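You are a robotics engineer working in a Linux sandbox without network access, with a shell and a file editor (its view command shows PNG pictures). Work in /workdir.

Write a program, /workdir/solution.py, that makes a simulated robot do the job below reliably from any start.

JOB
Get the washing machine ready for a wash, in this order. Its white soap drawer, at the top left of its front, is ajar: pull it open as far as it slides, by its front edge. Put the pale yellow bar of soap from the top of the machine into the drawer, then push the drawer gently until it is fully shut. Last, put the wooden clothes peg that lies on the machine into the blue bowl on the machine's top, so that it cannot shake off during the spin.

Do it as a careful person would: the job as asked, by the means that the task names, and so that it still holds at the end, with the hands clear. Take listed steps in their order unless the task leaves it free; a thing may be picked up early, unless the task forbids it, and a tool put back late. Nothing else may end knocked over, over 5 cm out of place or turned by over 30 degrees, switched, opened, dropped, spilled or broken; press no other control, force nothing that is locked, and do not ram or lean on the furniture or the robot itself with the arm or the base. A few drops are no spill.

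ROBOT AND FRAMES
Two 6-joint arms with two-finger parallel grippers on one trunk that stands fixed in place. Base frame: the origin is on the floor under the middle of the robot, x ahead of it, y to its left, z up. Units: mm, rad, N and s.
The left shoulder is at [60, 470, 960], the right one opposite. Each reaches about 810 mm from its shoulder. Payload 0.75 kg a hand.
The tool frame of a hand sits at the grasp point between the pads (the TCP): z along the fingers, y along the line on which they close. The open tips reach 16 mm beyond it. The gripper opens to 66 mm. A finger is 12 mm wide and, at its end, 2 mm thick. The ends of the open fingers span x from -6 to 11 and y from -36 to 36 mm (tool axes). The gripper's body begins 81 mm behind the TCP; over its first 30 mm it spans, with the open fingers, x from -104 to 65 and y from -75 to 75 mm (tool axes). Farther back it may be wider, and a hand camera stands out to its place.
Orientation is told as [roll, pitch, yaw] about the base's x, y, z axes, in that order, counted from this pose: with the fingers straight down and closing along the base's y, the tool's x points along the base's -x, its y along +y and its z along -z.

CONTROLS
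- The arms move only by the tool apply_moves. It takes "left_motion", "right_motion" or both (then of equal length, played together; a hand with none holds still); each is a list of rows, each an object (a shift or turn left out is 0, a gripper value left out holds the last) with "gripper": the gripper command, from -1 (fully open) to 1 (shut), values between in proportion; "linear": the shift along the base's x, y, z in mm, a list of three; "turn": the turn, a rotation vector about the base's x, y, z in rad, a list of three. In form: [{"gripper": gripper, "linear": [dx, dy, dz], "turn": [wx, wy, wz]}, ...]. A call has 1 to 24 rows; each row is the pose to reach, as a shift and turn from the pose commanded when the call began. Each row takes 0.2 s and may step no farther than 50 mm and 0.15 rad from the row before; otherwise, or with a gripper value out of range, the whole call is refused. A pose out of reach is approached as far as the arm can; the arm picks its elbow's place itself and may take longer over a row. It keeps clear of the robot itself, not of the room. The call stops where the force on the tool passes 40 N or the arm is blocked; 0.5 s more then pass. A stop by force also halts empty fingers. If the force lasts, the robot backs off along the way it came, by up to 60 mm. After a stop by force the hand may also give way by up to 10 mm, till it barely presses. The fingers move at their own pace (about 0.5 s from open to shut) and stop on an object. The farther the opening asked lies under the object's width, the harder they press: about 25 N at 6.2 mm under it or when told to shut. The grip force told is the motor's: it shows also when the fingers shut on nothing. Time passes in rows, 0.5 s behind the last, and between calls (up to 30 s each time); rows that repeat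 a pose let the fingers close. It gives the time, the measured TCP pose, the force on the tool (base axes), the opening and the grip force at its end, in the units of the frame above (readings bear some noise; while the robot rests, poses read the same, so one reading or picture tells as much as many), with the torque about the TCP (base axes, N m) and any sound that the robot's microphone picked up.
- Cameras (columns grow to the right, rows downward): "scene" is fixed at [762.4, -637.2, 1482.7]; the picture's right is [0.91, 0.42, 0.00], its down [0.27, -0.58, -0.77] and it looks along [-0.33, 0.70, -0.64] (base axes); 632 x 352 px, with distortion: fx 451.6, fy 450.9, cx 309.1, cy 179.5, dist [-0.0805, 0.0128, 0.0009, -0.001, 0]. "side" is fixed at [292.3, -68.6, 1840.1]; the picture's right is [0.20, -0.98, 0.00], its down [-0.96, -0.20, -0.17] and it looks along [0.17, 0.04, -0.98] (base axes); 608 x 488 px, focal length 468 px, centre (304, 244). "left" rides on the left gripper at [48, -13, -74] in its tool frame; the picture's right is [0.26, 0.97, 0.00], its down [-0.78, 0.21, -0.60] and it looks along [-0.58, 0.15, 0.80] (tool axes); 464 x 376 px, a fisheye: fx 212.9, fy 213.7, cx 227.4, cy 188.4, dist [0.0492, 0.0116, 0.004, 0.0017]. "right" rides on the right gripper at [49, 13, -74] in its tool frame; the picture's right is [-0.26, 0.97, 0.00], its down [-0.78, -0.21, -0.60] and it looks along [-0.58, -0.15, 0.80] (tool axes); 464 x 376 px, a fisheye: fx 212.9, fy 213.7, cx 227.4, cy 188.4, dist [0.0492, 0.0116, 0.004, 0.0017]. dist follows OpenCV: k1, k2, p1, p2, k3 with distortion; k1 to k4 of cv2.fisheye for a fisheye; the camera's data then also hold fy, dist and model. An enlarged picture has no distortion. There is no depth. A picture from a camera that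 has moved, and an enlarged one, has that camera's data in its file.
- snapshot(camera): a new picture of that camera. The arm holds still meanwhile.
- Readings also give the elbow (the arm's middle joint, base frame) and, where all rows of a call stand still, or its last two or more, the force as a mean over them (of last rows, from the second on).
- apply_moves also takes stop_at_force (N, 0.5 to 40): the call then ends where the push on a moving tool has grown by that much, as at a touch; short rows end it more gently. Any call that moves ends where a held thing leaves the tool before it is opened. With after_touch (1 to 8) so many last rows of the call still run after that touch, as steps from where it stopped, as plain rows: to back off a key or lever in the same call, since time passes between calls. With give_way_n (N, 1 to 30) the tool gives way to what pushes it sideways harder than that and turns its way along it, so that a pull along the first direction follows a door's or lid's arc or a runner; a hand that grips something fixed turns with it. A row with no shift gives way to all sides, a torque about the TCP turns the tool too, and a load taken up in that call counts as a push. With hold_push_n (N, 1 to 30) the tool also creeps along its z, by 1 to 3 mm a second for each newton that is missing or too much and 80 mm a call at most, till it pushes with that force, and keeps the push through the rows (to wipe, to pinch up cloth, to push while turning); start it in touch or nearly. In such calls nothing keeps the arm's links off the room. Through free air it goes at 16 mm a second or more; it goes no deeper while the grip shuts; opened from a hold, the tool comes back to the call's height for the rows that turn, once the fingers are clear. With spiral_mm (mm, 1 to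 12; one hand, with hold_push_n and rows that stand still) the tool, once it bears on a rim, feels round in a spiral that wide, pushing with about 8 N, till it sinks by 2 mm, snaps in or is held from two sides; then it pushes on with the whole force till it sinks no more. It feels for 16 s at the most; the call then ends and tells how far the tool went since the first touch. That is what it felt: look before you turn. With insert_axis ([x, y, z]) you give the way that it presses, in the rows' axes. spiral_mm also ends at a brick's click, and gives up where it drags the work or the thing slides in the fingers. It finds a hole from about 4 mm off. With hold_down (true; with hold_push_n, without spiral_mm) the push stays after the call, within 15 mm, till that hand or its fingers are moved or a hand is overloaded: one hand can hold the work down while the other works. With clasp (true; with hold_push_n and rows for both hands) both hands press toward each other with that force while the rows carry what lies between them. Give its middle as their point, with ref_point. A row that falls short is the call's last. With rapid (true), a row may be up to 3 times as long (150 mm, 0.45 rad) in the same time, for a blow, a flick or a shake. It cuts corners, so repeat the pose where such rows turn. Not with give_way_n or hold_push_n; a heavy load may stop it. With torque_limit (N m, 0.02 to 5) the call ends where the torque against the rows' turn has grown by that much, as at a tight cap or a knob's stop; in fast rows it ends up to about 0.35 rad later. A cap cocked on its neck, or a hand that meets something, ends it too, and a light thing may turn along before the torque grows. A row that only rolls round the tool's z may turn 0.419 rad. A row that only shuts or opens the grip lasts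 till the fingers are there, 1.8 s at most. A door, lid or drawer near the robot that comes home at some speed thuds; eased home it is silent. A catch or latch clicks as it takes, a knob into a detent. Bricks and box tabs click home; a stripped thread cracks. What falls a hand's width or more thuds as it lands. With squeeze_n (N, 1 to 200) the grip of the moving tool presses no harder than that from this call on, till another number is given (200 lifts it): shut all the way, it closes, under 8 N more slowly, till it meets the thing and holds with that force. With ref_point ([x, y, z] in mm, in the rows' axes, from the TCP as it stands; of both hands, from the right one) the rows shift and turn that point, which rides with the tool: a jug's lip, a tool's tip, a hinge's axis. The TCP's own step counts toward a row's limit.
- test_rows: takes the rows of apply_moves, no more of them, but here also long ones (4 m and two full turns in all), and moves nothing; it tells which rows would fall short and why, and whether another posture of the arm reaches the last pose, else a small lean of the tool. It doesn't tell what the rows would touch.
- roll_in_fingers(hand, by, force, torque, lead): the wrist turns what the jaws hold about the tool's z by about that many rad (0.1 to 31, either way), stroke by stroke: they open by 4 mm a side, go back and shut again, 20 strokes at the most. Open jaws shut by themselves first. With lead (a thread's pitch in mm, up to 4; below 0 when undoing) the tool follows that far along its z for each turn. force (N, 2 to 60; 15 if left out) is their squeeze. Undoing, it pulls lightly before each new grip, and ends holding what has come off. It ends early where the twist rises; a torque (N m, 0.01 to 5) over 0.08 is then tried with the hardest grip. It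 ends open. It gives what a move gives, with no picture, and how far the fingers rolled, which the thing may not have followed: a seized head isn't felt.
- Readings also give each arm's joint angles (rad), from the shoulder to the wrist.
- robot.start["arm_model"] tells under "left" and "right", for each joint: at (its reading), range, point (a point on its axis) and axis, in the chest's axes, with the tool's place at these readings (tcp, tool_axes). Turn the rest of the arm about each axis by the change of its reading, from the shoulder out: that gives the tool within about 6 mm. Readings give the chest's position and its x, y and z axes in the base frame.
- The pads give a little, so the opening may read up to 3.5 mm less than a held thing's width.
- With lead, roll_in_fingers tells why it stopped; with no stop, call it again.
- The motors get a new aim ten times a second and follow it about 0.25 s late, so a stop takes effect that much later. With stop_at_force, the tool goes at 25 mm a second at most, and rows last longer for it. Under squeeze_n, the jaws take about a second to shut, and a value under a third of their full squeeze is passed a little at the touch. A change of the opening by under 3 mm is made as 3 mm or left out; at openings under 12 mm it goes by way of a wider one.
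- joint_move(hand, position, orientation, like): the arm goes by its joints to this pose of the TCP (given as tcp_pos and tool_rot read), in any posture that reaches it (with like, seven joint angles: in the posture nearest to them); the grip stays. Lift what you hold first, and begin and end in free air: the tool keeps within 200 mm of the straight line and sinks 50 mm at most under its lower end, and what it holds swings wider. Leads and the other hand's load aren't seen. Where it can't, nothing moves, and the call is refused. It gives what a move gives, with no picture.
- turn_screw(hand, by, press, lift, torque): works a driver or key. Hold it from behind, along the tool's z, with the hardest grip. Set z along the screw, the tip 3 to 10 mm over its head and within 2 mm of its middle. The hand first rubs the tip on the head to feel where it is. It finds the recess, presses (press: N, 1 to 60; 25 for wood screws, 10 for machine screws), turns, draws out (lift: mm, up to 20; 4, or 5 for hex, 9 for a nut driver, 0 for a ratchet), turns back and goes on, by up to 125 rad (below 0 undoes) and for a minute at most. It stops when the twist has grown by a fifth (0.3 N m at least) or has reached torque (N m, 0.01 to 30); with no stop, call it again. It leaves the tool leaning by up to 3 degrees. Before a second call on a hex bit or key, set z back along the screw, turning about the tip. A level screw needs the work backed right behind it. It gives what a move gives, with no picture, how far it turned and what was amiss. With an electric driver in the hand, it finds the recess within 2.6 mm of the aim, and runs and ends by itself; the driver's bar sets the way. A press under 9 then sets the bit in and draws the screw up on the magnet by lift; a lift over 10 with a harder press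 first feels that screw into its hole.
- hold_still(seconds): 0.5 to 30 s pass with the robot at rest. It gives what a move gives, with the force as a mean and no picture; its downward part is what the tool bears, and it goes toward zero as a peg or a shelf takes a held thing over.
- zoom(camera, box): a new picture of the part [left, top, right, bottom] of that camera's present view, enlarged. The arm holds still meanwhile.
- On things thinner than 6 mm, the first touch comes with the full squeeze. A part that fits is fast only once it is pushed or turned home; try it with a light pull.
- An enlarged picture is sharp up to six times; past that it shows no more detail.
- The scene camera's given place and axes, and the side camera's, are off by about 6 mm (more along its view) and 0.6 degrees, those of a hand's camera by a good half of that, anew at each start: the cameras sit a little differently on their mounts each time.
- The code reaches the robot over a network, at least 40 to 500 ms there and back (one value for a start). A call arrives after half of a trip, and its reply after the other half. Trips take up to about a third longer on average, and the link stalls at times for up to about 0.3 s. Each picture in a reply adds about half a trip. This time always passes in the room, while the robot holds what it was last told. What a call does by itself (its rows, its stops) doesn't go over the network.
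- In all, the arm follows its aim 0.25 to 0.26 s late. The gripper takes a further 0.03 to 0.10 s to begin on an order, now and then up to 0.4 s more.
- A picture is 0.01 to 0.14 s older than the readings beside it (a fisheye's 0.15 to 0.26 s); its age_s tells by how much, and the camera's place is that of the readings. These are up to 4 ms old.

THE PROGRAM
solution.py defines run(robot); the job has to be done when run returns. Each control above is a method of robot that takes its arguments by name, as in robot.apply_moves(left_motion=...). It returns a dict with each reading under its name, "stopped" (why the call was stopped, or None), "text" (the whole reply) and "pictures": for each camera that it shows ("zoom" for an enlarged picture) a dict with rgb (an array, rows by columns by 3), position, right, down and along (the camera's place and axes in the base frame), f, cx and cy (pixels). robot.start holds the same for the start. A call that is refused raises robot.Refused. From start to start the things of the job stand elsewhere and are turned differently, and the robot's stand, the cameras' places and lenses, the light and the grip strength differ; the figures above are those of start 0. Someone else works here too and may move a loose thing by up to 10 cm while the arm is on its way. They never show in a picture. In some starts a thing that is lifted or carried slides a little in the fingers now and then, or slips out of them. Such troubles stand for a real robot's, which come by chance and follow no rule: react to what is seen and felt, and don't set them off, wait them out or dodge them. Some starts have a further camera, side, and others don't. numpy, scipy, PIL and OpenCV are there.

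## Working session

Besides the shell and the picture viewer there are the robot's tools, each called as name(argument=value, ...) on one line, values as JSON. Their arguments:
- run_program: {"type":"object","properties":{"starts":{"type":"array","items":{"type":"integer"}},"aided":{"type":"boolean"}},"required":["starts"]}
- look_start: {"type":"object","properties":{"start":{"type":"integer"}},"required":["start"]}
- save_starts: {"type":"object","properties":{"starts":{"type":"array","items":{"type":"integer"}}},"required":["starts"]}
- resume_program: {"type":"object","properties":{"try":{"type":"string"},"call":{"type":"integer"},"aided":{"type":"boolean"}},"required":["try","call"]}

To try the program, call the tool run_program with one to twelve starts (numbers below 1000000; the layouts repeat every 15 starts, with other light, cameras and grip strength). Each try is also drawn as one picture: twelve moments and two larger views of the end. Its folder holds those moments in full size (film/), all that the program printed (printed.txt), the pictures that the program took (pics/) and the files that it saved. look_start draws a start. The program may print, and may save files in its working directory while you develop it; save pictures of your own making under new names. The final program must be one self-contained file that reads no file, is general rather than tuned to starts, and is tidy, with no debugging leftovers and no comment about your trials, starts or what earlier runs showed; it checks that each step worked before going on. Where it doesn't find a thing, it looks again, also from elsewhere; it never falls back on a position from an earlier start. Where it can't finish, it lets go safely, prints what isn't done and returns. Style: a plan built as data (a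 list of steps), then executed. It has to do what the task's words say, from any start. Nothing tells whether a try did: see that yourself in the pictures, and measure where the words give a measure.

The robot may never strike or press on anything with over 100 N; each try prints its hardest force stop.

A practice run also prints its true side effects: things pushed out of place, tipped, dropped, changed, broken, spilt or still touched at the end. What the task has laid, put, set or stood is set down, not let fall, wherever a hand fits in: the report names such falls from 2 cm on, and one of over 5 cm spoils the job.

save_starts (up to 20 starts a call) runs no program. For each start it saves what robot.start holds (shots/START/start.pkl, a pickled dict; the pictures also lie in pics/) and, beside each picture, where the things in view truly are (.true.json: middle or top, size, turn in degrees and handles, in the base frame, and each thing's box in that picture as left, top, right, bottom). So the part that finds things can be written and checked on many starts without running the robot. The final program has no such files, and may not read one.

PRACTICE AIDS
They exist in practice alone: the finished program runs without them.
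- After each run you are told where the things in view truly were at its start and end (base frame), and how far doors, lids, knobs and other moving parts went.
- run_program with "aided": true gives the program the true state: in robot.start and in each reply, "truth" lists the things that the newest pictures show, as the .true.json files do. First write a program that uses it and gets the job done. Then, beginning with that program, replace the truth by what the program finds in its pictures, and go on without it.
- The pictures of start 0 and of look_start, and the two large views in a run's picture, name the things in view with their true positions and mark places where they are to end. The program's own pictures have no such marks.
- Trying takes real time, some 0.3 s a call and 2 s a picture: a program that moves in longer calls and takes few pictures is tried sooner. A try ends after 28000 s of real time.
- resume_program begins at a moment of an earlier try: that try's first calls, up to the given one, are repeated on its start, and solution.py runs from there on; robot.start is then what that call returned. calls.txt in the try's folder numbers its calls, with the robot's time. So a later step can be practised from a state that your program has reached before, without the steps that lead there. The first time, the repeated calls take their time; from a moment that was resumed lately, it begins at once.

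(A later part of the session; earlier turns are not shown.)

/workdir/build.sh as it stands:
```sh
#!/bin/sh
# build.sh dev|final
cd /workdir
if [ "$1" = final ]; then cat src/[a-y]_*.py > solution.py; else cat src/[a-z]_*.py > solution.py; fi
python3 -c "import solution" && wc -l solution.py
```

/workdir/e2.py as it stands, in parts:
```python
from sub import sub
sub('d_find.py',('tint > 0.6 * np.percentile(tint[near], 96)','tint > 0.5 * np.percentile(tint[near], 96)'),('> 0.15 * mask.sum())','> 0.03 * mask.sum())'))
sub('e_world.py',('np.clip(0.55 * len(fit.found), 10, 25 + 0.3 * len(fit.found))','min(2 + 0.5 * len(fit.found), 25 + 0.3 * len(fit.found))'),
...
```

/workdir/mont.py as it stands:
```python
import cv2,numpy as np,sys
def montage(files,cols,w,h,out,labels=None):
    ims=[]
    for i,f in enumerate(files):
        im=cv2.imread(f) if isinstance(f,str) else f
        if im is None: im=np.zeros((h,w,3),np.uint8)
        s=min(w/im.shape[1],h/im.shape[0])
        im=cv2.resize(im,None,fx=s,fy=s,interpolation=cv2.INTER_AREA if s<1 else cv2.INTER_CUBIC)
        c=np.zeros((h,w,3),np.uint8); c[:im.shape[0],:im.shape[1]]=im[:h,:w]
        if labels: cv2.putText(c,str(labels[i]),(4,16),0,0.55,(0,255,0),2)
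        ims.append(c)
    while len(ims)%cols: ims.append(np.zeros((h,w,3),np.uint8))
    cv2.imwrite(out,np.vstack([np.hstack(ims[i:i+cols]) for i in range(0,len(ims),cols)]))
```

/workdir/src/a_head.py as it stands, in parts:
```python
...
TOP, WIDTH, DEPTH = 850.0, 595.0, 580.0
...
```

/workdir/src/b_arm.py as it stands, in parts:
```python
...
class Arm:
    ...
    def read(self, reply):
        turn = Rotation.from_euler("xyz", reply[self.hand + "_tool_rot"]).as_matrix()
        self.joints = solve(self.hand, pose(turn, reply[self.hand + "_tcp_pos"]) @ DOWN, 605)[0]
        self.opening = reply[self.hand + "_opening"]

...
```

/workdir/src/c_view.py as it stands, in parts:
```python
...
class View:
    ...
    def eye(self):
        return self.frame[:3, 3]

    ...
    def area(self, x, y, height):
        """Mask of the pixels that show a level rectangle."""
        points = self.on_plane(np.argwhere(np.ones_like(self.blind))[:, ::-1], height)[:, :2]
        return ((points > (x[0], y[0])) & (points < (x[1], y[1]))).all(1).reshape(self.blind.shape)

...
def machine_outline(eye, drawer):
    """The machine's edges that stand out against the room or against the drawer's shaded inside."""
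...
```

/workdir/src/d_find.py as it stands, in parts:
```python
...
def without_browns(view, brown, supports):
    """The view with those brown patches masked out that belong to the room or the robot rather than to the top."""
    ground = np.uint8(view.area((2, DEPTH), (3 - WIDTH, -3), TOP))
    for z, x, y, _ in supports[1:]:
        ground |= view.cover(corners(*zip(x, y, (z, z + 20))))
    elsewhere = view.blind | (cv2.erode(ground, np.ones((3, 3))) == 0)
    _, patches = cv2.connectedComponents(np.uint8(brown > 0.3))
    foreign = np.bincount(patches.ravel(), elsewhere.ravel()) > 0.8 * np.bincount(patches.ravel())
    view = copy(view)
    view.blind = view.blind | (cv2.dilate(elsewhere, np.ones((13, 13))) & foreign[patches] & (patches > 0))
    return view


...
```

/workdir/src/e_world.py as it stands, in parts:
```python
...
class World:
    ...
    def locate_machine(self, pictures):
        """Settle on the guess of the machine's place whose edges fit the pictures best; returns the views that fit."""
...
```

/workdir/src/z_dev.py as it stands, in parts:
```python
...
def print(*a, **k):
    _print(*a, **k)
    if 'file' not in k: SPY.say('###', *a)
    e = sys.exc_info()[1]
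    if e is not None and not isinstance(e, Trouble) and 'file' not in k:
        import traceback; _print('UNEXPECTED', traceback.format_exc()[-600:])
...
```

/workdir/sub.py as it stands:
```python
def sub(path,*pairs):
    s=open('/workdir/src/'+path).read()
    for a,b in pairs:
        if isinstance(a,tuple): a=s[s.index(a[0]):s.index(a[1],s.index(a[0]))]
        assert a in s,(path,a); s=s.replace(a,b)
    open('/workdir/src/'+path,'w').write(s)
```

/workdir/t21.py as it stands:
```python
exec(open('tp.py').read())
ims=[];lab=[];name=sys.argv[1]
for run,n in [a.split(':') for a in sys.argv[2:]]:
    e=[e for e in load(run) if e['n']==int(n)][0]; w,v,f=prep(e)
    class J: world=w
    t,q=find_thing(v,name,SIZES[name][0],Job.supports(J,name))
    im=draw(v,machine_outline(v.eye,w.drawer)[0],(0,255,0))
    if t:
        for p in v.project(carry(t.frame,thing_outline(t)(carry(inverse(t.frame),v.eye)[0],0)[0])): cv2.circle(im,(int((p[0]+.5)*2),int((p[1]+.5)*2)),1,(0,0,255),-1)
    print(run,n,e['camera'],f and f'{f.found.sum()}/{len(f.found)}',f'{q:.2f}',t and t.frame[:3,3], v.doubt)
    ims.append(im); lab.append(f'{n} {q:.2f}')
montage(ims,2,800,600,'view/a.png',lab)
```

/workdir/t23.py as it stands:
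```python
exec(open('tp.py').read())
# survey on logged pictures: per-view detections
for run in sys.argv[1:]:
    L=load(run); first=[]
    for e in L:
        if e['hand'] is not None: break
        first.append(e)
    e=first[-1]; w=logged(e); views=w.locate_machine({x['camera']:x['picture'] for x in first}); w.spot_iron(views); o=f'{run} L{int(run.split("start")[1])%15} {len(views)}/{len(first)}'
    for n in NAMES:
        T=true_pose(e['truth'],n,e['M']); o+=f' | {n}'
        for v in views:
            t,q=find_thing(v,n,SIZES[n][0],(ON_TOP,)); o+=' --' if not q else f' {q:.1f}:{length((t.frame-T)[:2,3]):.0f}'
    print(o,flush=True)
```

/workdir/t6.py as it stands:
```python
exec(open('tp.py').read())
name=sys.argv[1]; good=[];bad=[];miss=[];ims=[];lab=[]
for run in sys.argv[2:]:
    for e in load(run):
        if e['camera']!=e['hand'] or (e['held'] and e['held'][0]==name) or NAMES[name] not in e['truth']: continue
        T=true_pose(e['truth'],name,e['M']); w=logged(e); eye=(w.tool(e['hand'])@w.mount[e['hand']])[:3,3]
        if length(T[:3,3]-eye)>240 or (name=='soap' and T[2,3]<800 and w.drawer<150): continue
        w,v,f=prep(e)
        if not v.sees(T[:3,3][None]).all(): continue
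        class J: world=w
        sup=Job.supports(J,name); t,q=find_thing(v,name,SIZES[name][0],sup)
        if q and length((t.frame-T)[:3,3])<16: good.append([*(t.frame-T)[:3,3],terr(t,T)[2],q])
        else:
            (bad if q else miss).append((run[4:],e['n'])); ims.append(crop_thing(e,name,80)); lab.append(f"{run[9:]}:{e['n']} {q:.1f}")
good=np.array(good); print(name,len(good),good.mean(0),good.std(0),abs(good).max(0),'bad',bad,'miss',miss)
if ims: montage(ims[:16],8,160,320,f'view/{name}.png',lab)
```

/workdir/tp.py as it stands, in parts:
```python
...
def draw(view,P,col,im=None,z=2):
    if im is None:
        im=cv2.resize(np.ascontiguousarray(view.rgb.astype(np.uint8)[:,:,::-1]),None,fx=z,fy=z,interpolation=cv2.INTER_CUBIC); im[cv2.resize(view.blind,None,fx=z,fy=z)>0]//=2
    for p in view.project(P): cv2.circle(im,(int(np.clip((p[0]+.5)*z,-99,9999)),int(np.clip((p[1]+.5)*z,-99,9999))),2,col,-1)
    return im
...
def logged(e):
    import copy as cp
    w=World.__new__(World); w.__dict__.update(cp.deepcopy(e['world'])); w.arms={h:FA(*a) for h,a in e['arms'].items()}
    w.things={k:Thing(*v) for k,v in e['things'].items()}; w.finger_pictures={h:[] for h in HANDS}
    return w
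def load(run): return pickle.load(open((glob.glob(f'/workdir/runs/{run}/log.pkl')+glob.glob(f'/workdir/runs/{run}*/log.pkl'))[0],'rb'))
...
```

View /workdir/view/a.png

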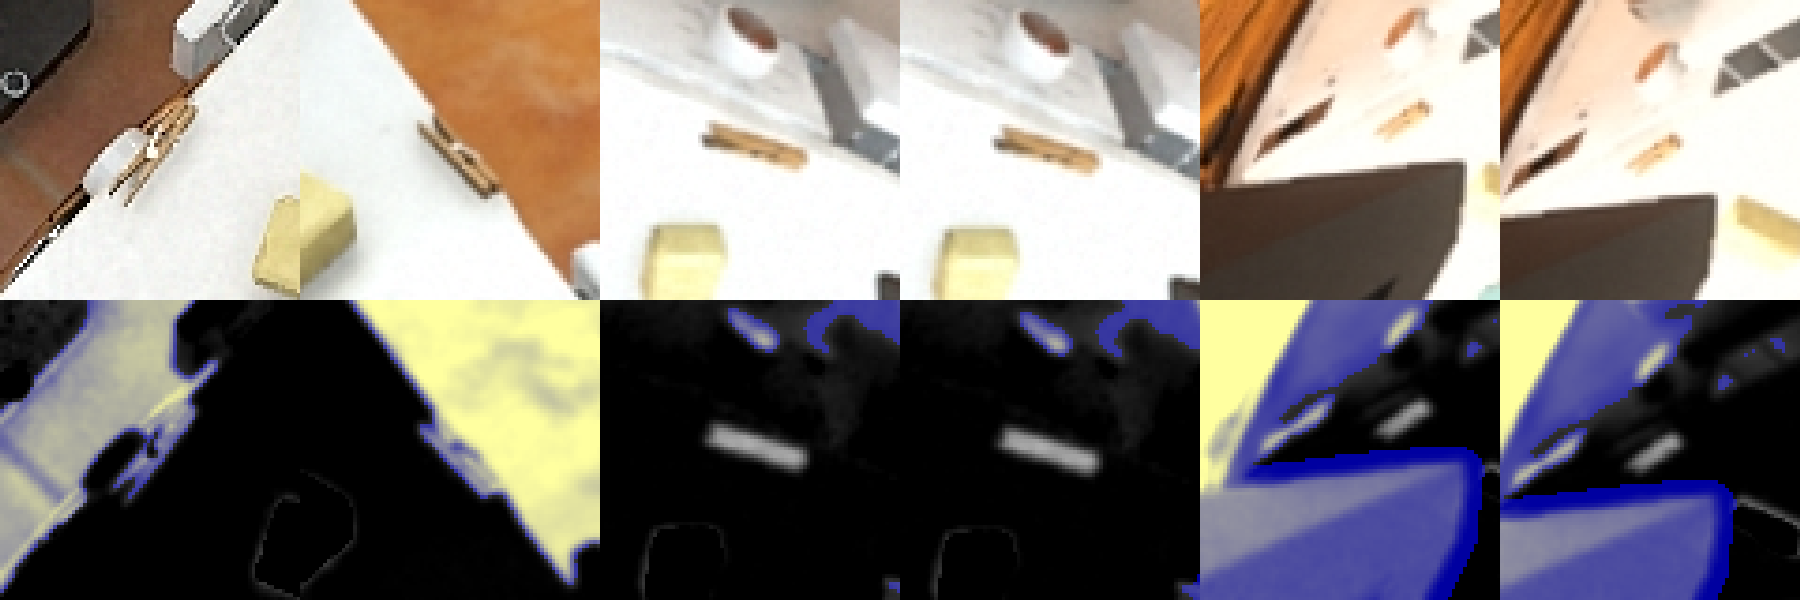

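```bash
cd /workdir; cat > t25.py <<'E'
exec(open('tp.py').read())
ims=[];lab=[]
for run in sys.argv[1:]:
    L=load(run); first=[]
    for e in L:
        if e['hand'] is not None: break
        first.append(e)
    e=first[-1]; w=logged(e); views=w.locate_machine({x['camera']:x['picture'] for x in first})
    print(w.state[4:10]*1000,w.state[13:19]*1000)
    for v in views[-2:]:
        ims.append(draw(v,machine_outline(v.eye,w.drawer)[0],(0,255,0))); lab.append(run)
montage(ims,2,800,640,'view/b.png',lab)
E
python3 t25.py 018_start10; grep -E 'look right' runs/018_start10/dev.txt | head -5 | cut -c1-150; python3 t15.py 023_start55:96 023_start55:99; python3 -c "
import cv2,numpy as np
a=cv2.imread('view/a.png');b=cv2.imread('view/b.png');h=b.shape[0]
cv2.imwrite('view/a.png',np.hstack([b,cv2.resize(a,(a.shape[1]*h//a.shape[0],h))]))"
```

```text
[  1.9  -0.7  -2.4  12.  -19.6  -1.8] [ -0.6  -4.4  -0.4 -23.7   2.7  -5.4]
[33 t64] look right 61/81 sl 11/18 ch [ 3.3 -0.4  6. ] [-0.2 -0.5  0.4] d 200.0/200.0
[35 t71] look right 36/39 sl 0/0 ch [-1.2 -0.9 -2.4] [-0.   0.3 -0.1] d 200.0/200.0
[37 t74] look right 34/34 sl 0/0 ch [-0.  -0.  -0.1] [-0.  0.  0.] d 200.0/200.0
[42 t81] look right 23/23 sl 0/0 ch [0.1 0.1 0.1] [-0. -0.  0.] d 200.0/200.0
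[44 t85] look right 37/47 sl 0/0 ch [-2.1  3.7  0.3] [ 0.2  0.4 -0. ] d 200.0/200.0
023_start55 96 True 0.61 [-3.3  3.1 -0.3] [-2.7 -3.7 -0.3]
023_start55 99 True 0.72 [-4.4  2.3 -1.4] [-1.8 -4.6 -1.4]
```

View /workdir/view/a.png

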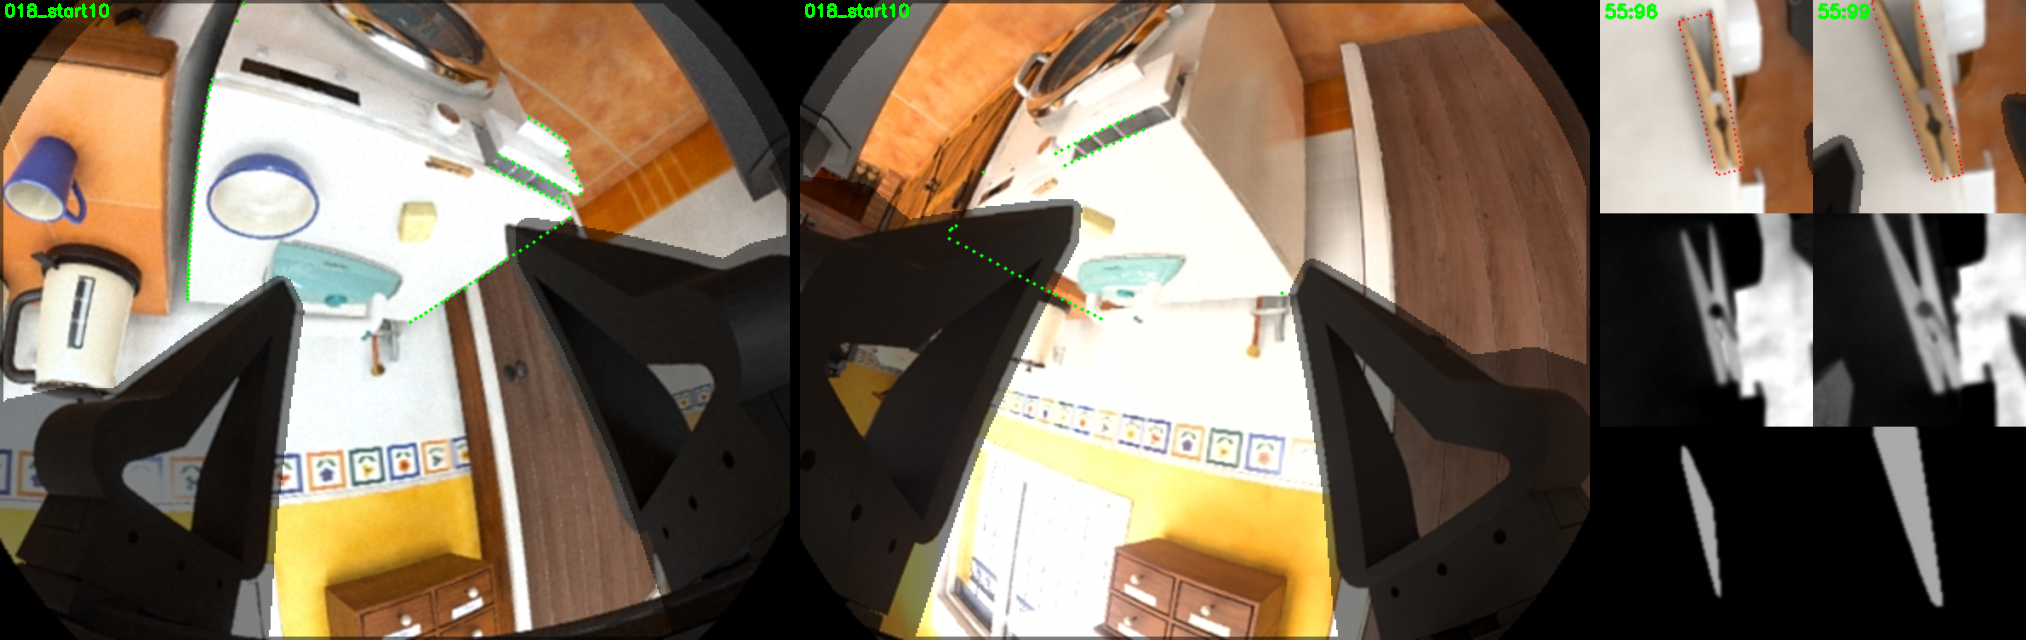

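```bash
cd /workdir; python3 - <<'E'
from sub import sub
sub('d_find.py',
(("    view = copy(view)\n    view.blind = view.blind | (cv2.dilate(else","    return view"),
'''    # Far off, a small error in the camera's place leaves a strip of them as wide as the peg.
    near = np.sqrt(max(350 ** 2 - (view.eye[2] - TOP) ** 2, 0))
    fringe = cv2.dilate(elsewhere, np.ones((13, 13))) & ~view.area(*(view.eye[:2, None] + (-near, near)), TOP)
    view = copy(view)
    view.blind = view.blind | ((elsewhere | fringe) & foreign[patches] & (patches > 0))
'''))
E
./build.sh dev; python3 t21.py peg 028_start72:126 028_start72:129 028_start72:132 023_start55:96 023_start55:99;  python3 t23.py 023_start55 018_start10; python3 t6.py peg 018_start10 023_start55 026_start55 028_start72 028_start74 028_start60  023_start53
```

```text
1653 solution.py
028_start72 126 left 20/33 0.00 None 3.382167434245401
028_start72 129 left 19/32 0.00 None 3.3626431659249043
028_start72 132 left 19/32 0.00 None 3.359119941335337
023_start55 96 right 56/56 0.74 [   8.  -289.8  855. ] 3.1549218643751975
023_start55 99 right 55/56 0.79 [   8.7 -291.7  855.8] 3.074295021291412
023_start55 L10 4/4 | soap 1.0:2 1.0:3 1.0:3 0.7:5 | peg 0.9:0 -- 0.8:6 0.9:5 | bowl 1.0:2 0.7:3 1.0:6 --
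018_start10 L10 4/4 | soap 1.0:3 1.0:3 1.0:3 -- | peg -- -- 0.8:6 0.8:73 | bowl 1.0:3 0.9:3 1.0:3 --
peg 42 [-3.8  0.6 -0.3 -0.1  0.9] [2.  2.9 1.3 0.8 0.1] [9.5 8.8 3.  3.6 1. ] bad [] miss [('start72', 53)]
```

```bash
cd /workdir; ls; wc -l src/*; cat build.sh; ls runs | tail -20
```

```text
ba1.py
body.py
build.sh
cal.py
corr.pkl
dev_survey.py
dv
e1.py
e2.py
e3.py
geo.py
keep_dev.py
kin.py
lay.py
mont.py
o1.txt
o2.txt
pics
runs
shots
solution.py
src
start0
sub.py
summ.py
t1.py
t10.py
t11.py
t13.py
t14.py
t15.py
t16.py
t17.py
t18.py
t19.py
t2.py
t20.py
t21.py
t22.py
t23.py
t24.py
t25.py
t3.py
t4.py
t5.py
t6.py
t7.py
t8.py
t9.py
tp.py
trk.py
view
xlib.py
  107 src/a_head.py
  102 src/b_arm.py
  236 src/c_view.py
  213 src/d_find.py
  179 src/e_world.py
  261 src/f_plan.py
  154 src/g_move.py
  309 src/h_job.py
   92 src/z_dev.py
 1653 total
#!/bin/sh
# build.sh dev|final
cd /workdir
if [ "$1" = final ]; then cat src/[a-y]_*.py > solution.py; else cat src/[a-z]_*.py > solution.py; fi
python3 -c "import solution" && wc -l solution.py
025_start53
025_start55
025_start58
026_start47
026_start51
026_start52
026_start53
026_start55
028_start60
028_start61
028_start62
028_start63
028_start64
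028_start65
028_start67
028_start68
028_start69
028_start72
028_start73
028_start74
```

```bash
cd /workdir; cat src/a_head.py src/b_arm.py src/c_view.py
```

```text
"""Get a washing machine ready: open the soap drawer, put the soap in, shut it, put the peg in the bowl.

Work is planned in the machine's frame: its origin lies on the floor under the front left corner of
the top, x points into the machine, y to the left and z up. Poses are 4 x 4 matrices, lengths are mm.
"""
from collections import namedtuple
from copy import copy
from itertools import product

import cv2
import numpy as np
from scipy.ndimage import map_coordinates
from scipy.spatial.transform import Rotation

# ---------------------------------------------------------------- shapes

Box = namedtuple("Box", "low high rounding slides")
TOP, WIDTH, DEPTH = 850.0, 595.0, 580.0
TRAVEL = 200.0
SLAB = Box((0, -WIDTH, 825), (DEPTH, 0, TOP), 4, False)
PANEL = Box((-2, -213, 727), (16.5, -2.5, 821), 4, True)
LIP = Box((-27.5, -167.5, 740), (-1, -47.5, 762), 1, True)
TRAY = Box((16.5, -197.5, 735), (230, -24, 812), 0, True)
BODY = Box((16, 1 - WIDTH, 10), (DEPTH, -1, 825), 3, False)
FASCIA = Box((0, 1 - WIDTH, 727), (20, -215, 822), 0, False)
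DIAL = Box((-15, -320, 750), (5, -265, 802), 0, False)
PORTHOLE = Box((-40, -520, 200), (16, -75, 660), 0, False)
TRAY_FLOOR = 739.0
SOAP_BAY = (-110.3, -26.3)
SOAP = (70.0, 50.0, 35.0)
PEG = (72.0, 13.0, 10.0)
BOWL_RADIUS, BOWL_HEIGHT = 70.0, 53.0
IRON_HEIGHT = 155.0

# Straight edges of a finger in the tool frame, y counted from its tip: start, end, outward direction.
FINGER_EDGES = (((-2.8, 0.4, 11.5), (-22.6, 5.8, -45), (-1, 0, 0)),
                ((1.5, 0, 16), (5.7, 0, 16), (0, 0, 1)),
                ((9.5, 4.4, 11), (17, 18.9, -25), (1, 0.3, 0)))
TIP = np.array([3.6, 0, 16])
WIDEST = 66.0


class Trouble(Exception):
    """A step cannot go on as planned."""


# ---------------------------------------------------------------- poses

def pose(rotation=np.eye(3), position=(0, 0, 0)):
    rotation, position = np.asarray(rotation, float), np.asarray(position, float)
    out = np.zeros(np.broadcast_shapes(rotation.shape[:-2], position.shape[:-1]) + (4, 4))
    out[..., :3, :3], out[..., :3, 3], out[..., 3, 3] = rotation, position, 1
    return out


def shift(x=0, y=0, z=0):
    return pose(position=np.stack(np.broadcast_arrays(x, y, z), -1))


def spin(axis, angle):
    """Turn(s) about the axis "x", "y" or "z"."""
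    i, j = {"x": (1, 2), "y": (2, 0), "z": (0, 1)}[axis]
    out = np.tile(np.eye(4), np.shape(angle) + (1, 1))
    out[..., i, i] = out[..., j, j] = np.cos(angle)
    out[..., j, i], out[..., i, j] = np.sin(angle), -np.sin(angle)
    return out


def twist(vector):
    """The pose made of a shift and a rotation vector."""
    return pose(Rotation.from_rotvec(vector[3:6]).as_matrix(), vector[:3])


def inverse(frame):
    back = frame[..., :3, :3].swapaxes(-1, -2)
    return pose(back, -(back @ frame[..., :3, 3:])[..., 0])


def carry(frame, points):
    """Points given in a frame, as seen from outside it."""
    return np.atleast_2d(points) @ frame[..., :3, :3].swapaxes(-1, -2) + frame[..., None, :3, 3]


def turn_between(start, end):
    return Rotation.from_matrix(end[:3, :3] @ start[:3, :3].T).as_rotvec()


def length(vectors):
    return np.sqrt(np.einsum("...i,...i", vectors, vectors))


def unit(vectors):
    return vectors / (length(vectors)[..., None] + 1e-9)


def combinations(*values):
    """One flat array for each argument, together covering all their combinations."""
    return [grid.ravel() for grid in np.meshgrid(*values, indexing="ij")]


def corners(low, high):
    return np.array(list(product(*zip(low, high))), float)


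DOWN = pose(np.diag([-1.0, 1.0, -1.0]))


# ---------------------------------------------------------------- arms

HANDS = ("left", "right")
SHOULDERS = {"left": np.array([60, 470, 960.0]), "right": np.array([60, -470, 960.0])}
UPPER_ARM, FOREARM, HAND = (60, 0, 300), 300, 200
LONGEST = 597.0
TABLE = ((-230, -600, 770), (172, 600, 835))


def links(hand, joints):
    """Base-frame poses of the elbow, the wrist and the tool."""
    q = np.moveaxis(joints, -1, 0)
    elbow = shift(*SHOULDERS[hand]) @ spin("z", q[0]) @ spin("y", q[1]) @ shift(*UPPER_ARM)
    wrist = elbow @ spin("y", q[2]) @ shift(z=FOREARM)
    return elbow, wrist, wrist @ spin("z", q[3]) @ spin("y", q[4]) @ spin("z", q[5]) @ shift(z=HAND)


def forward(hand, joints):
    return links(hand, joints)[2]


def solve(hand, tool, longest=LONGEST):
    """Joint angles for tool poses (the nearest, where out of reach) and the wrist's distance from the shoulder."""
    wrist = tool[..., :3, 3] - HAND * tool[..., :3, 2] - SHOULDERS[hand]
    upper, offset = length(UPPER_ARM), np.arctan2(UPPER_ARM[0], UPPER_ARM[2])
    span = np.clip(length(wrist), 50, longest)
    bend = np.arccos((span ** 2 - upper ** 2 - FOREARM ** 2) / (2 * upper * FOREARM))
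    heading = np.arctan2(wrist[..., 1], wrist[..., 0])
    pitch = (np.arctan2(length(wrist[..., :2]), wrist[..., 2])
             - np.arctan2(FOREARM * np.sin(bend), upper + FOREARM * np.cos(bend)))
    rest = spin("y", -pitch - bend) @ spin("z", -heading) @ tool
    joints = [heading, pitch - offset, bend + offset, np.arctan2(rest[..., 1, 2], rest[..., 0, 2]),
              np.arccos(np.clip(rest[..., 2, 2], -1, 1)), np.arctan2(rest[..., 2, 1], -rest[..., 2, 0])]
    return np.stack(joints, -1), length(wrist)


def play(hand, joints):
    """How far the joints rest from their command after turning forth and after turning back."""
    out = (length((links(hand, joints)[1][:3, 3] - SHOULDERS[hand])[:2]) - 450) / 100
    return (np.array([-2.7, 7 + 1.9 * out, -4.5, -2, -0.5, -3]) / 1000,
            np.array([2.7, 46.5 + 8 * out, 12, 2, 8, 3]) / 1000)


class Arm:
    """Drives one arm along joint paths, taking up the play of its joints."""

    def __init__(self, robot, hand):
        self.robot, self.hand = robot, hand
        self.read(robot.start)
        self.settle()
        self.clicked = False

    def settle(self):
        """Go on from where the arm stands."""
        self.aim = self.joints
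        self.command = self.joints - np.mean(play(self.hand, self.joints), 0)

    def read(self, reply):
        turn = Rotation.from_euler("xyz", reply[self.hand + "_tool_rot"]).as_matrix()
        self.joints = solve(self.hand, pose(turn, reply[self.hand + "_tcp_pos"]) @ DOWN, 605)[0]
        self.opening = reply[self.hand + "_opening"]

    def send(self, rows):
        reply = self.robot.apply_moves(**{self.hand + "_motion": rows})
        self.read(reply)
        self.clicked |= "click" in str(reply.get("heard"))
        return reply["stopped"]

    def grip(self, opening):
        self.send([{"gripper": float(np.clip(1 - 2 * opening / WIDEST, -1, 1))}] * 2)

    def commands_for(self, path):
        """Joint commands, one a row, under which the joints follow the path."""
        commands = [self.command]
        for joints in path:
            forth, back = play(self.hand, joints)
            wanted = joints - np.where(joints > self.aim, forth, back)
            needless = (abs(joints - self.aim) < 0.002) & (abs(wanted - commands[-1]) > 0.004)
            wanted, self.aim = np.where(needless, commands[-1], wanted), np.where(needless, self.aim, joints)
            before, after = forward(self.hand, np.array([commands[-1], wanted]))
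            rows = int(max(length(after[:3, 3] - before[:3, 3]) / 42, length(turn_between(before, after)) / 0.13)) + 1
            commands += list(np.linspace(commands[-1], wanted, rows + 1)[1:])
        return commands[1:] + commands[-1:]

    def follow(self, path, touching=False):
        """Run along a path; returns why the robot stopped, or None."""
        commands = self.commands_for(path)
        for first in range(0, len(commands), 24):
            part = np.array(commands[first:first + 24])
            start = forward(self.hand, self.command)
            stopped = self.send([{"linear": (row[:3, 3] - start[:3, 3]).tolist(), "turn": turn_between(start, row).tolist()}
                                 for row in forward(self.hand, part)])
            self.command = part[-1]
            if stopped:
                self.settle()
                return stopped
        if not touching:
            self.command = self.command + 0.8 * (self.joints - self.aim)
            self.aim = self.joints
        return None


# ---------------------------------------------------------------- pictures

def sample(image, pixels):
    return map_coordinates(image, [pixels[..., 1], pixels[..., 0]], order=1, mode="nearest")


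def picture_pose(picture):
    left, _, right = np.linalg.svd(np.array([picture[axis] for axis in ("right", "down", "along")], float).T)
    return pose(left @ right, picture["position"])


class View:
    """A picture, the pose of its camera and a mask of the pixels that show the robot or nothing."""

    def __init__(self, picture, frame):
        self.frame = frame
        self.doubt = 0.5  # how well the camera's height is known
        self.rgb = picture["rgb"].astype(np.float32)
        self.model, self.dist = picture.get("model"), picture.get("dist")
        self.focal = np.array([picture["f"], picture.get("fy", picture["f"])], float)
        self.centre = np.array([picture["cx"], picture["cy"]], float)
        self.blind = np.ones(self.rgb.shape[:2], np.uint8)
        self.blind[2:-2, 2:-2] = 0
        if self.model == "fisheye":
            rows, columns = np.indices(self.blind.shape)
            self.blind[np.hypot(columns - self.centre[0], rows - self.centre[1]) > 1.16 * self.focal[0]] = 1

    @property
    def eye(self):
        return self.frame[:3, 3]

    def project(self, points):
        """Pixels of points; those out of the lens's range land far outside the picture."""
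        x, y, z = np.moveaxis((points - self.eye) @ self.frame[:3, :3], -1, 0)
        radius = np.hypot(x, y) + 1e-9
        angle = np.arctan2(radius, z)
        if self.model == "fisheye":
            capped = np.minimum(angle, 1.4)
            gain = angle * np.polyval([*self.dist[::-1], 1], capped ** 2)
        else:
            gain = np.tan(np.minimum(angle, 1.4))
            if self.model:
                gain *= np.polyval([self.dist[4], self.dist[1], self.dist[0], 1], np.minimum(gain, 1) ** 2)
        return np.stack([x, y], -1) * (gain / radius)[..., None] * self.focal + self.centre

    def on_plane(self, pixels, height):
        """Where the rays through these pixels meet a level plane."""
        flat = (np.atleast_2d(pixels) - self.centre) / self.focal
        angles = np.linspace(0, 1.35, 200)
        rays = np.stack([np.sin(angles), 0 * angles, np.cos(angles)], 1)
        radii = (self.project(carry(self.frame, rays))[:, 0] - self.centre[0]) / self.focal[0]
        angle = np.interp(length(flat), radii, angles)
        rays = np.c_[unit(flat) * np.sin(angle)[:, None], np.cos(angle)] @ self.frame[:3, :3].T
        return self.eye + rays * ((height - self.eye[2]) / np.minimum(rays[:, 2], -1e-3))[:, None]

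    def area(self, x, y, height):
        """Mask of the pixels that show a level rectangle."""
        points = self.on_plane(np.argwhere(np.ones_like(self.blind))[:, ::-1], height)[:, :2]
        return ((points > (x[0], y[0])) & (points < (x[1], y[1]))).all(1).reshape(self.blind.shape)

    def cover(self, points, margin=0):
        """Mask of the pixels that a convex body with these corners covers."""
        mask = np.zeros_like(self.blind)
        hull = cv2.convexHull(np.round(self.project(points) * 8).astype(np.int32))
        cv2.fillConvexPoly(mask, hull, 1, shift=3)
        if margin:
            cv2.polylines(mask, [hull], True, 1, 2 * margin, shift=3)
        return mask

    def hide_balls(self, centres, radii):
        for pixel, distance, radius in zip(self.project(centres), length(centres - self.eye), radii):
            if abs(pixel).max() < 2000:
                cv2.circle(self.blind, tuple(map(int, pixel)), int(1.15 * self.focal[0] * radius / distance), 1, -1)

    def sees(self, points):
        return sample(self.blind, self.project(points)) == 0

    def normals(self, points, tangents, outward):
        """Pixels of edge points, the edge's outward normals there, and pixels per mm along them."""
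        pixels = self.project(points)
        along = unit(self.project(points + 0.2 * tangents) - pixels)
        normals = along[..., ::-1] * (1, -1)
        scale = ((self.project(points + 0.2 * outward) - pixels) * normals).sum(-1) / 0.2
        return pixels, normals * np.sign(scale)[..., None], abs(scale)

    def colours(self):
        """Red, green and blue as shares of the colour of the machine's white top."""
        top = self.area((10, 400), (10 - WIDTH, -10), TOP) & (self.blind == 0)
        seen = self.rgb[top if top.sum() > 1500 else self.blind == 0]
        white = np.median(seen[seen.min(1) >= np.percentile(seen.min(1), 60)], 0)
        return np.moveaxis(cv2.GaussianBlur(self.rgb / np.maximum(white, 20), (0, 0), 0.7), -1, 0)


# found and slides have one entry for each visible point of the outline; seen is their share of all its points.
Fit = namedtuple("Fit", "frame change covariance found slides seen")


def find_edges(view, image, pixels, normals, reach, contrast):
    """Offsets along the normals to where the image falls most steeply, and a weight for each."""
    window = 2 * int(np.clip(reach // 4, 1, 6))
    steps = np.arange(-reach - window / 2, reach + window / 2 + 0.1, 0.5)
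    lines = pixels[:, None] + steps[:, None] * normals[:, None]
    sums = np.pad(np.cumsum(sample(image, lines), 1), ((0, 0), (1, 0)))
    blind = np.pad(np.cumsum(sample(view.blind, lines), 1), ((0, 0), (1, 0)))
    at = np.arange(window, len(steps) - window)
    fall = (sums[:, at] - sums[:, at - window] - sums[:, at + window + 1] + sums[:, at + 1]) / window
    fall[blind[:, at + window + 1] > blind[:, at - window]] = 0
    best = (fall * np.exp(-0.5 * (steps[at] / reach) ** 2)).argmax(1)
    inner = np.clip(best, 1, len(at) - 2)
    before, peak, after = (fall[np.arange(len(best)), inner + i] for i in (-1, 0, 1))
    offsets = steps[at][inner] + np.clip(0.25 * (before - after) / np.minimum(before - 2 * peak + after, -1e-6), -0.5, 0.5)
    good = (best == inner) & (peak > contrast) & (before > 0) & (after > 0)
    return offsets, good * np.minimum(peak / (3 * contrast), 1)


def align(view, image, outline, frame, pivot, covariance, reaches, contrast):
    """Move a body from its expected pose until its outline lies on the edges of a bright area in the image.

    outline(eye, slide) gives edge points, tangents, outward normals and which points slide, in the body's frame.
    The covariance is that of the expected pose: shift and turn in the pivot's axes, then the slide.
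    """
    change, prior = np.zeros(7), np.linalg.inv(covariance)
    for reach in reaches:
        placed = pivot @ twist(change) @ inverse(pivot) @ frame
        points, tangents, outward, slides = outline(carry(inverse(placed), view.eye)[0], change[6])
        points, turn = carry(placed, points), placed[:3, :3].T
        pixels, normals, scale = view.normals(points, tangents @ turn, outward @ turn)
        offsets, weights = find_edges(view, image, pixels, normals, reach, contrast)
        push = outward @ turn @ pivot[:3, :3]
        lever = carry(inverse(pivot), points) - change[:3]
        slopes = np.c_[push, np.cross(lever, push), -outward[:, 0] * slides] * scale[:, None]
        step, tolerance = np.zeros(7), max(0.6, reach / 5)
        for _ in range(5):
            trust = weights / (1 + ((offsets - slopes @ step) / tolerance) ** 2) / (3 * tolerance) ** 2
            information = slopes.T @ (slopes * trust[:, None]) + prior
            step = np.linalg.solve(information, slopes.T @ (trust * offsets) - prior @ change)
        change += step
    found = (weights > 0) & (abs(offsets - slopes @ step) < np.maximum(1.3, scale))
    visible = np.all([sample(view.blind, pixels + side * normals) == 0 for side in (-2, 2)], 0)
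    return Fit(pivot @ twist(change) @ inverse(pivot) @ frame, change, np.linalg.inv(information),
               found[visible], slides[visible] > 0, visible.mean() if len(visible) else 0)


def box_outline(low, high, rounding, eye, density=0.025):
    """Points, tangents and outward normals of a rounded box's silhouette."""
    low, high = np.add(low, rounding), np.subtract(high, rounding)
    parts = [np.zeros((0, 9))]
    for a, side_b, side_c in product(range(3), (-1, 1), (-1, 1)):
        b, c = (a + 1) % 3, (a + 2) % 3
        point, sides = np.zeros(3), np.zeros(3)
        sides[[b, c]] = side_b, side_c
        point[[b, c]] = np.where(sides > 0, high, low)[[b, c]]
        facing = sides * (eye - point) > 0
        if facing[b] == facing[c]:
            continue
        tangent = np.eye(3)[a]
        normal = unit(np.cross(tangent, point - eye))
        normal *= np.sign(normal @ sides)
        point[a] = low[a] + 2
        while point[a] < high[a] - 1:
            parts.append(np.r_[point + rounding * normal, tangent, normal][None])
            point[a] += max(2, density * length(point - eye))
    return np.split(np.vstack(parts), 3, axis=1)


def slid(box, drawer):
    """Low and high corner of a part of the machine with the drawer so far open."""
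    offset = (drawer * box.slides, 0, 0)
    return np.subtract(box.low, offset), np.subtract(box.high, offset)


def ray_hits(eye, targets, low, high):
    """How far along each ray from the eye a box begins; the target lies at 1."""
    rays = targets - eye
    rays[abs(rays) < 1e-9] = 1e-9
    a, b = (low - eye) / rays, (high - eye) / rays
    enter, leave = np.minimum(a, b).max(1), np.maximum(a, b).min(1)
    return np.where((leave > enter) & (leave > 0), enter, np.inf)


def machine_outline(eye, drawer):
    """The machine's edges that stand out against the room or against the drawer's shaded inside."""
    boxes = (SLAB, PANEL, LIP, TRAY, BODY, FASCIA, DIAL, PORTHOLE)
    parts = []
    for own, box in enumerate(boxes[:5]):
        points, tangents, outward = box_outline(*slid(box, drawer), box.rounding, eye, 0.1 if box is BODY else 0.025)
        beyond = points + outward * 0.012 * length(points - eye)[:, None]
        behind, before = (np.array([ray_hits(eye, targets, *slid(other, drawer)) for other in boxes])
                          for targets in (beyond, points - 0.3 * outward))
        behind[own] = before[own] = np.inf
        distance = behind.min(0)
        height = eye[2] + (beyond[:, 2] - eye[2]) * np.minimum(distance, 100)
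        shaded = (behind.argmin(0) == boxes.index(TRAY)) & (height > TRAY.high[2] - 0.1) & (distance > 1)
        keep = (before.min(0) > 1) & (np.isinf(distance) | shaded) & (points[:, 0] < DEPTH - 20)
        if box is BODY:
            keep &= abs(tangents[:, 2]) > 0.5
        moves = box.slides & (box is not TRAY)
        parts.append(np.c_[points, tangents, outward, np.full(len(points), moves)][keep])
    parts = np.vstack(parts)
    return parts[:, :3], parts[:, 3:6], parts[:, 6:9], parts[:, 9]


def finger_slices(opening):
    """Convex pieces that make up the two fingers, as corner points in the tool frame."""
    # Back from the tip: z, far and near x, inner and outer y.
    sections = ((16, -1.2, 8.5, 0, 2.3), (-10, -10.5, 14, 2.4, 13), (-35, -19, 19, 4.8, 23),
                (-46, -23, 32, 5.8, 25), (-60, -28, 32, 7.2, 25), (-85, -28, 20, 7.2, 42))
    rings = [corners((far, inner, z), (near, outer, z))[::2] + (0, opening / 2, 0)
             for z, far, near, inner, outer in sections]
    return [np.vstack([a + (b - a) * share for share in (0, 0.5, 1)]) * (1, side, 1)
            for side in (-1, 1) for a, b in zip(rings, rings[1:])]


def mount_error(view, red):
    """How far a hand's camera sits from its given place, from the outline of the open fingers.

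    The view's frame is the camera's given pose in the tool frame.
    """
    edges = []
    for side, (start, end, outward) in product((-1, 1), FINGER_EDGES):
        start, end = (np.add(point, (0, WIDEST / 2, 0)) * (1, side, 1) for point in (start, end))
        for point in np.linspace(start, end, 3 + int(length(end - start) / 5)):
            edges.append([point, unit(end - start), np.multiply(outward, (1, side, 1))])
    points, tangents, outward = np.moveaxis(np.array(edges), 1, 0)
    normals = view.normals(points, tangents, outward)[1]
    best = np.zeros(3)
    for step, span, gap in ((1.0, 10, 2.5), (0.25, 6, 1.0)):
        steps = step * np.arange(-span, span + 1)
        errors = best + np.stack(combinations(steps, steps, steps), 1)
        pixels = view.project(points - errors[:, None])
        outside, inside = sample(red, pixels + gap * normals), sample(red, pixels - gap * normals)
        scale = sample(red, pixels + 3 * normals) + sample(red, pixels - 3 * normals) + 10
        best = errors[np.clip((outside - inside) / scale, -0.2, 0.3 if gap > 1 else 1).sum(1).argmax()]
    return best
```

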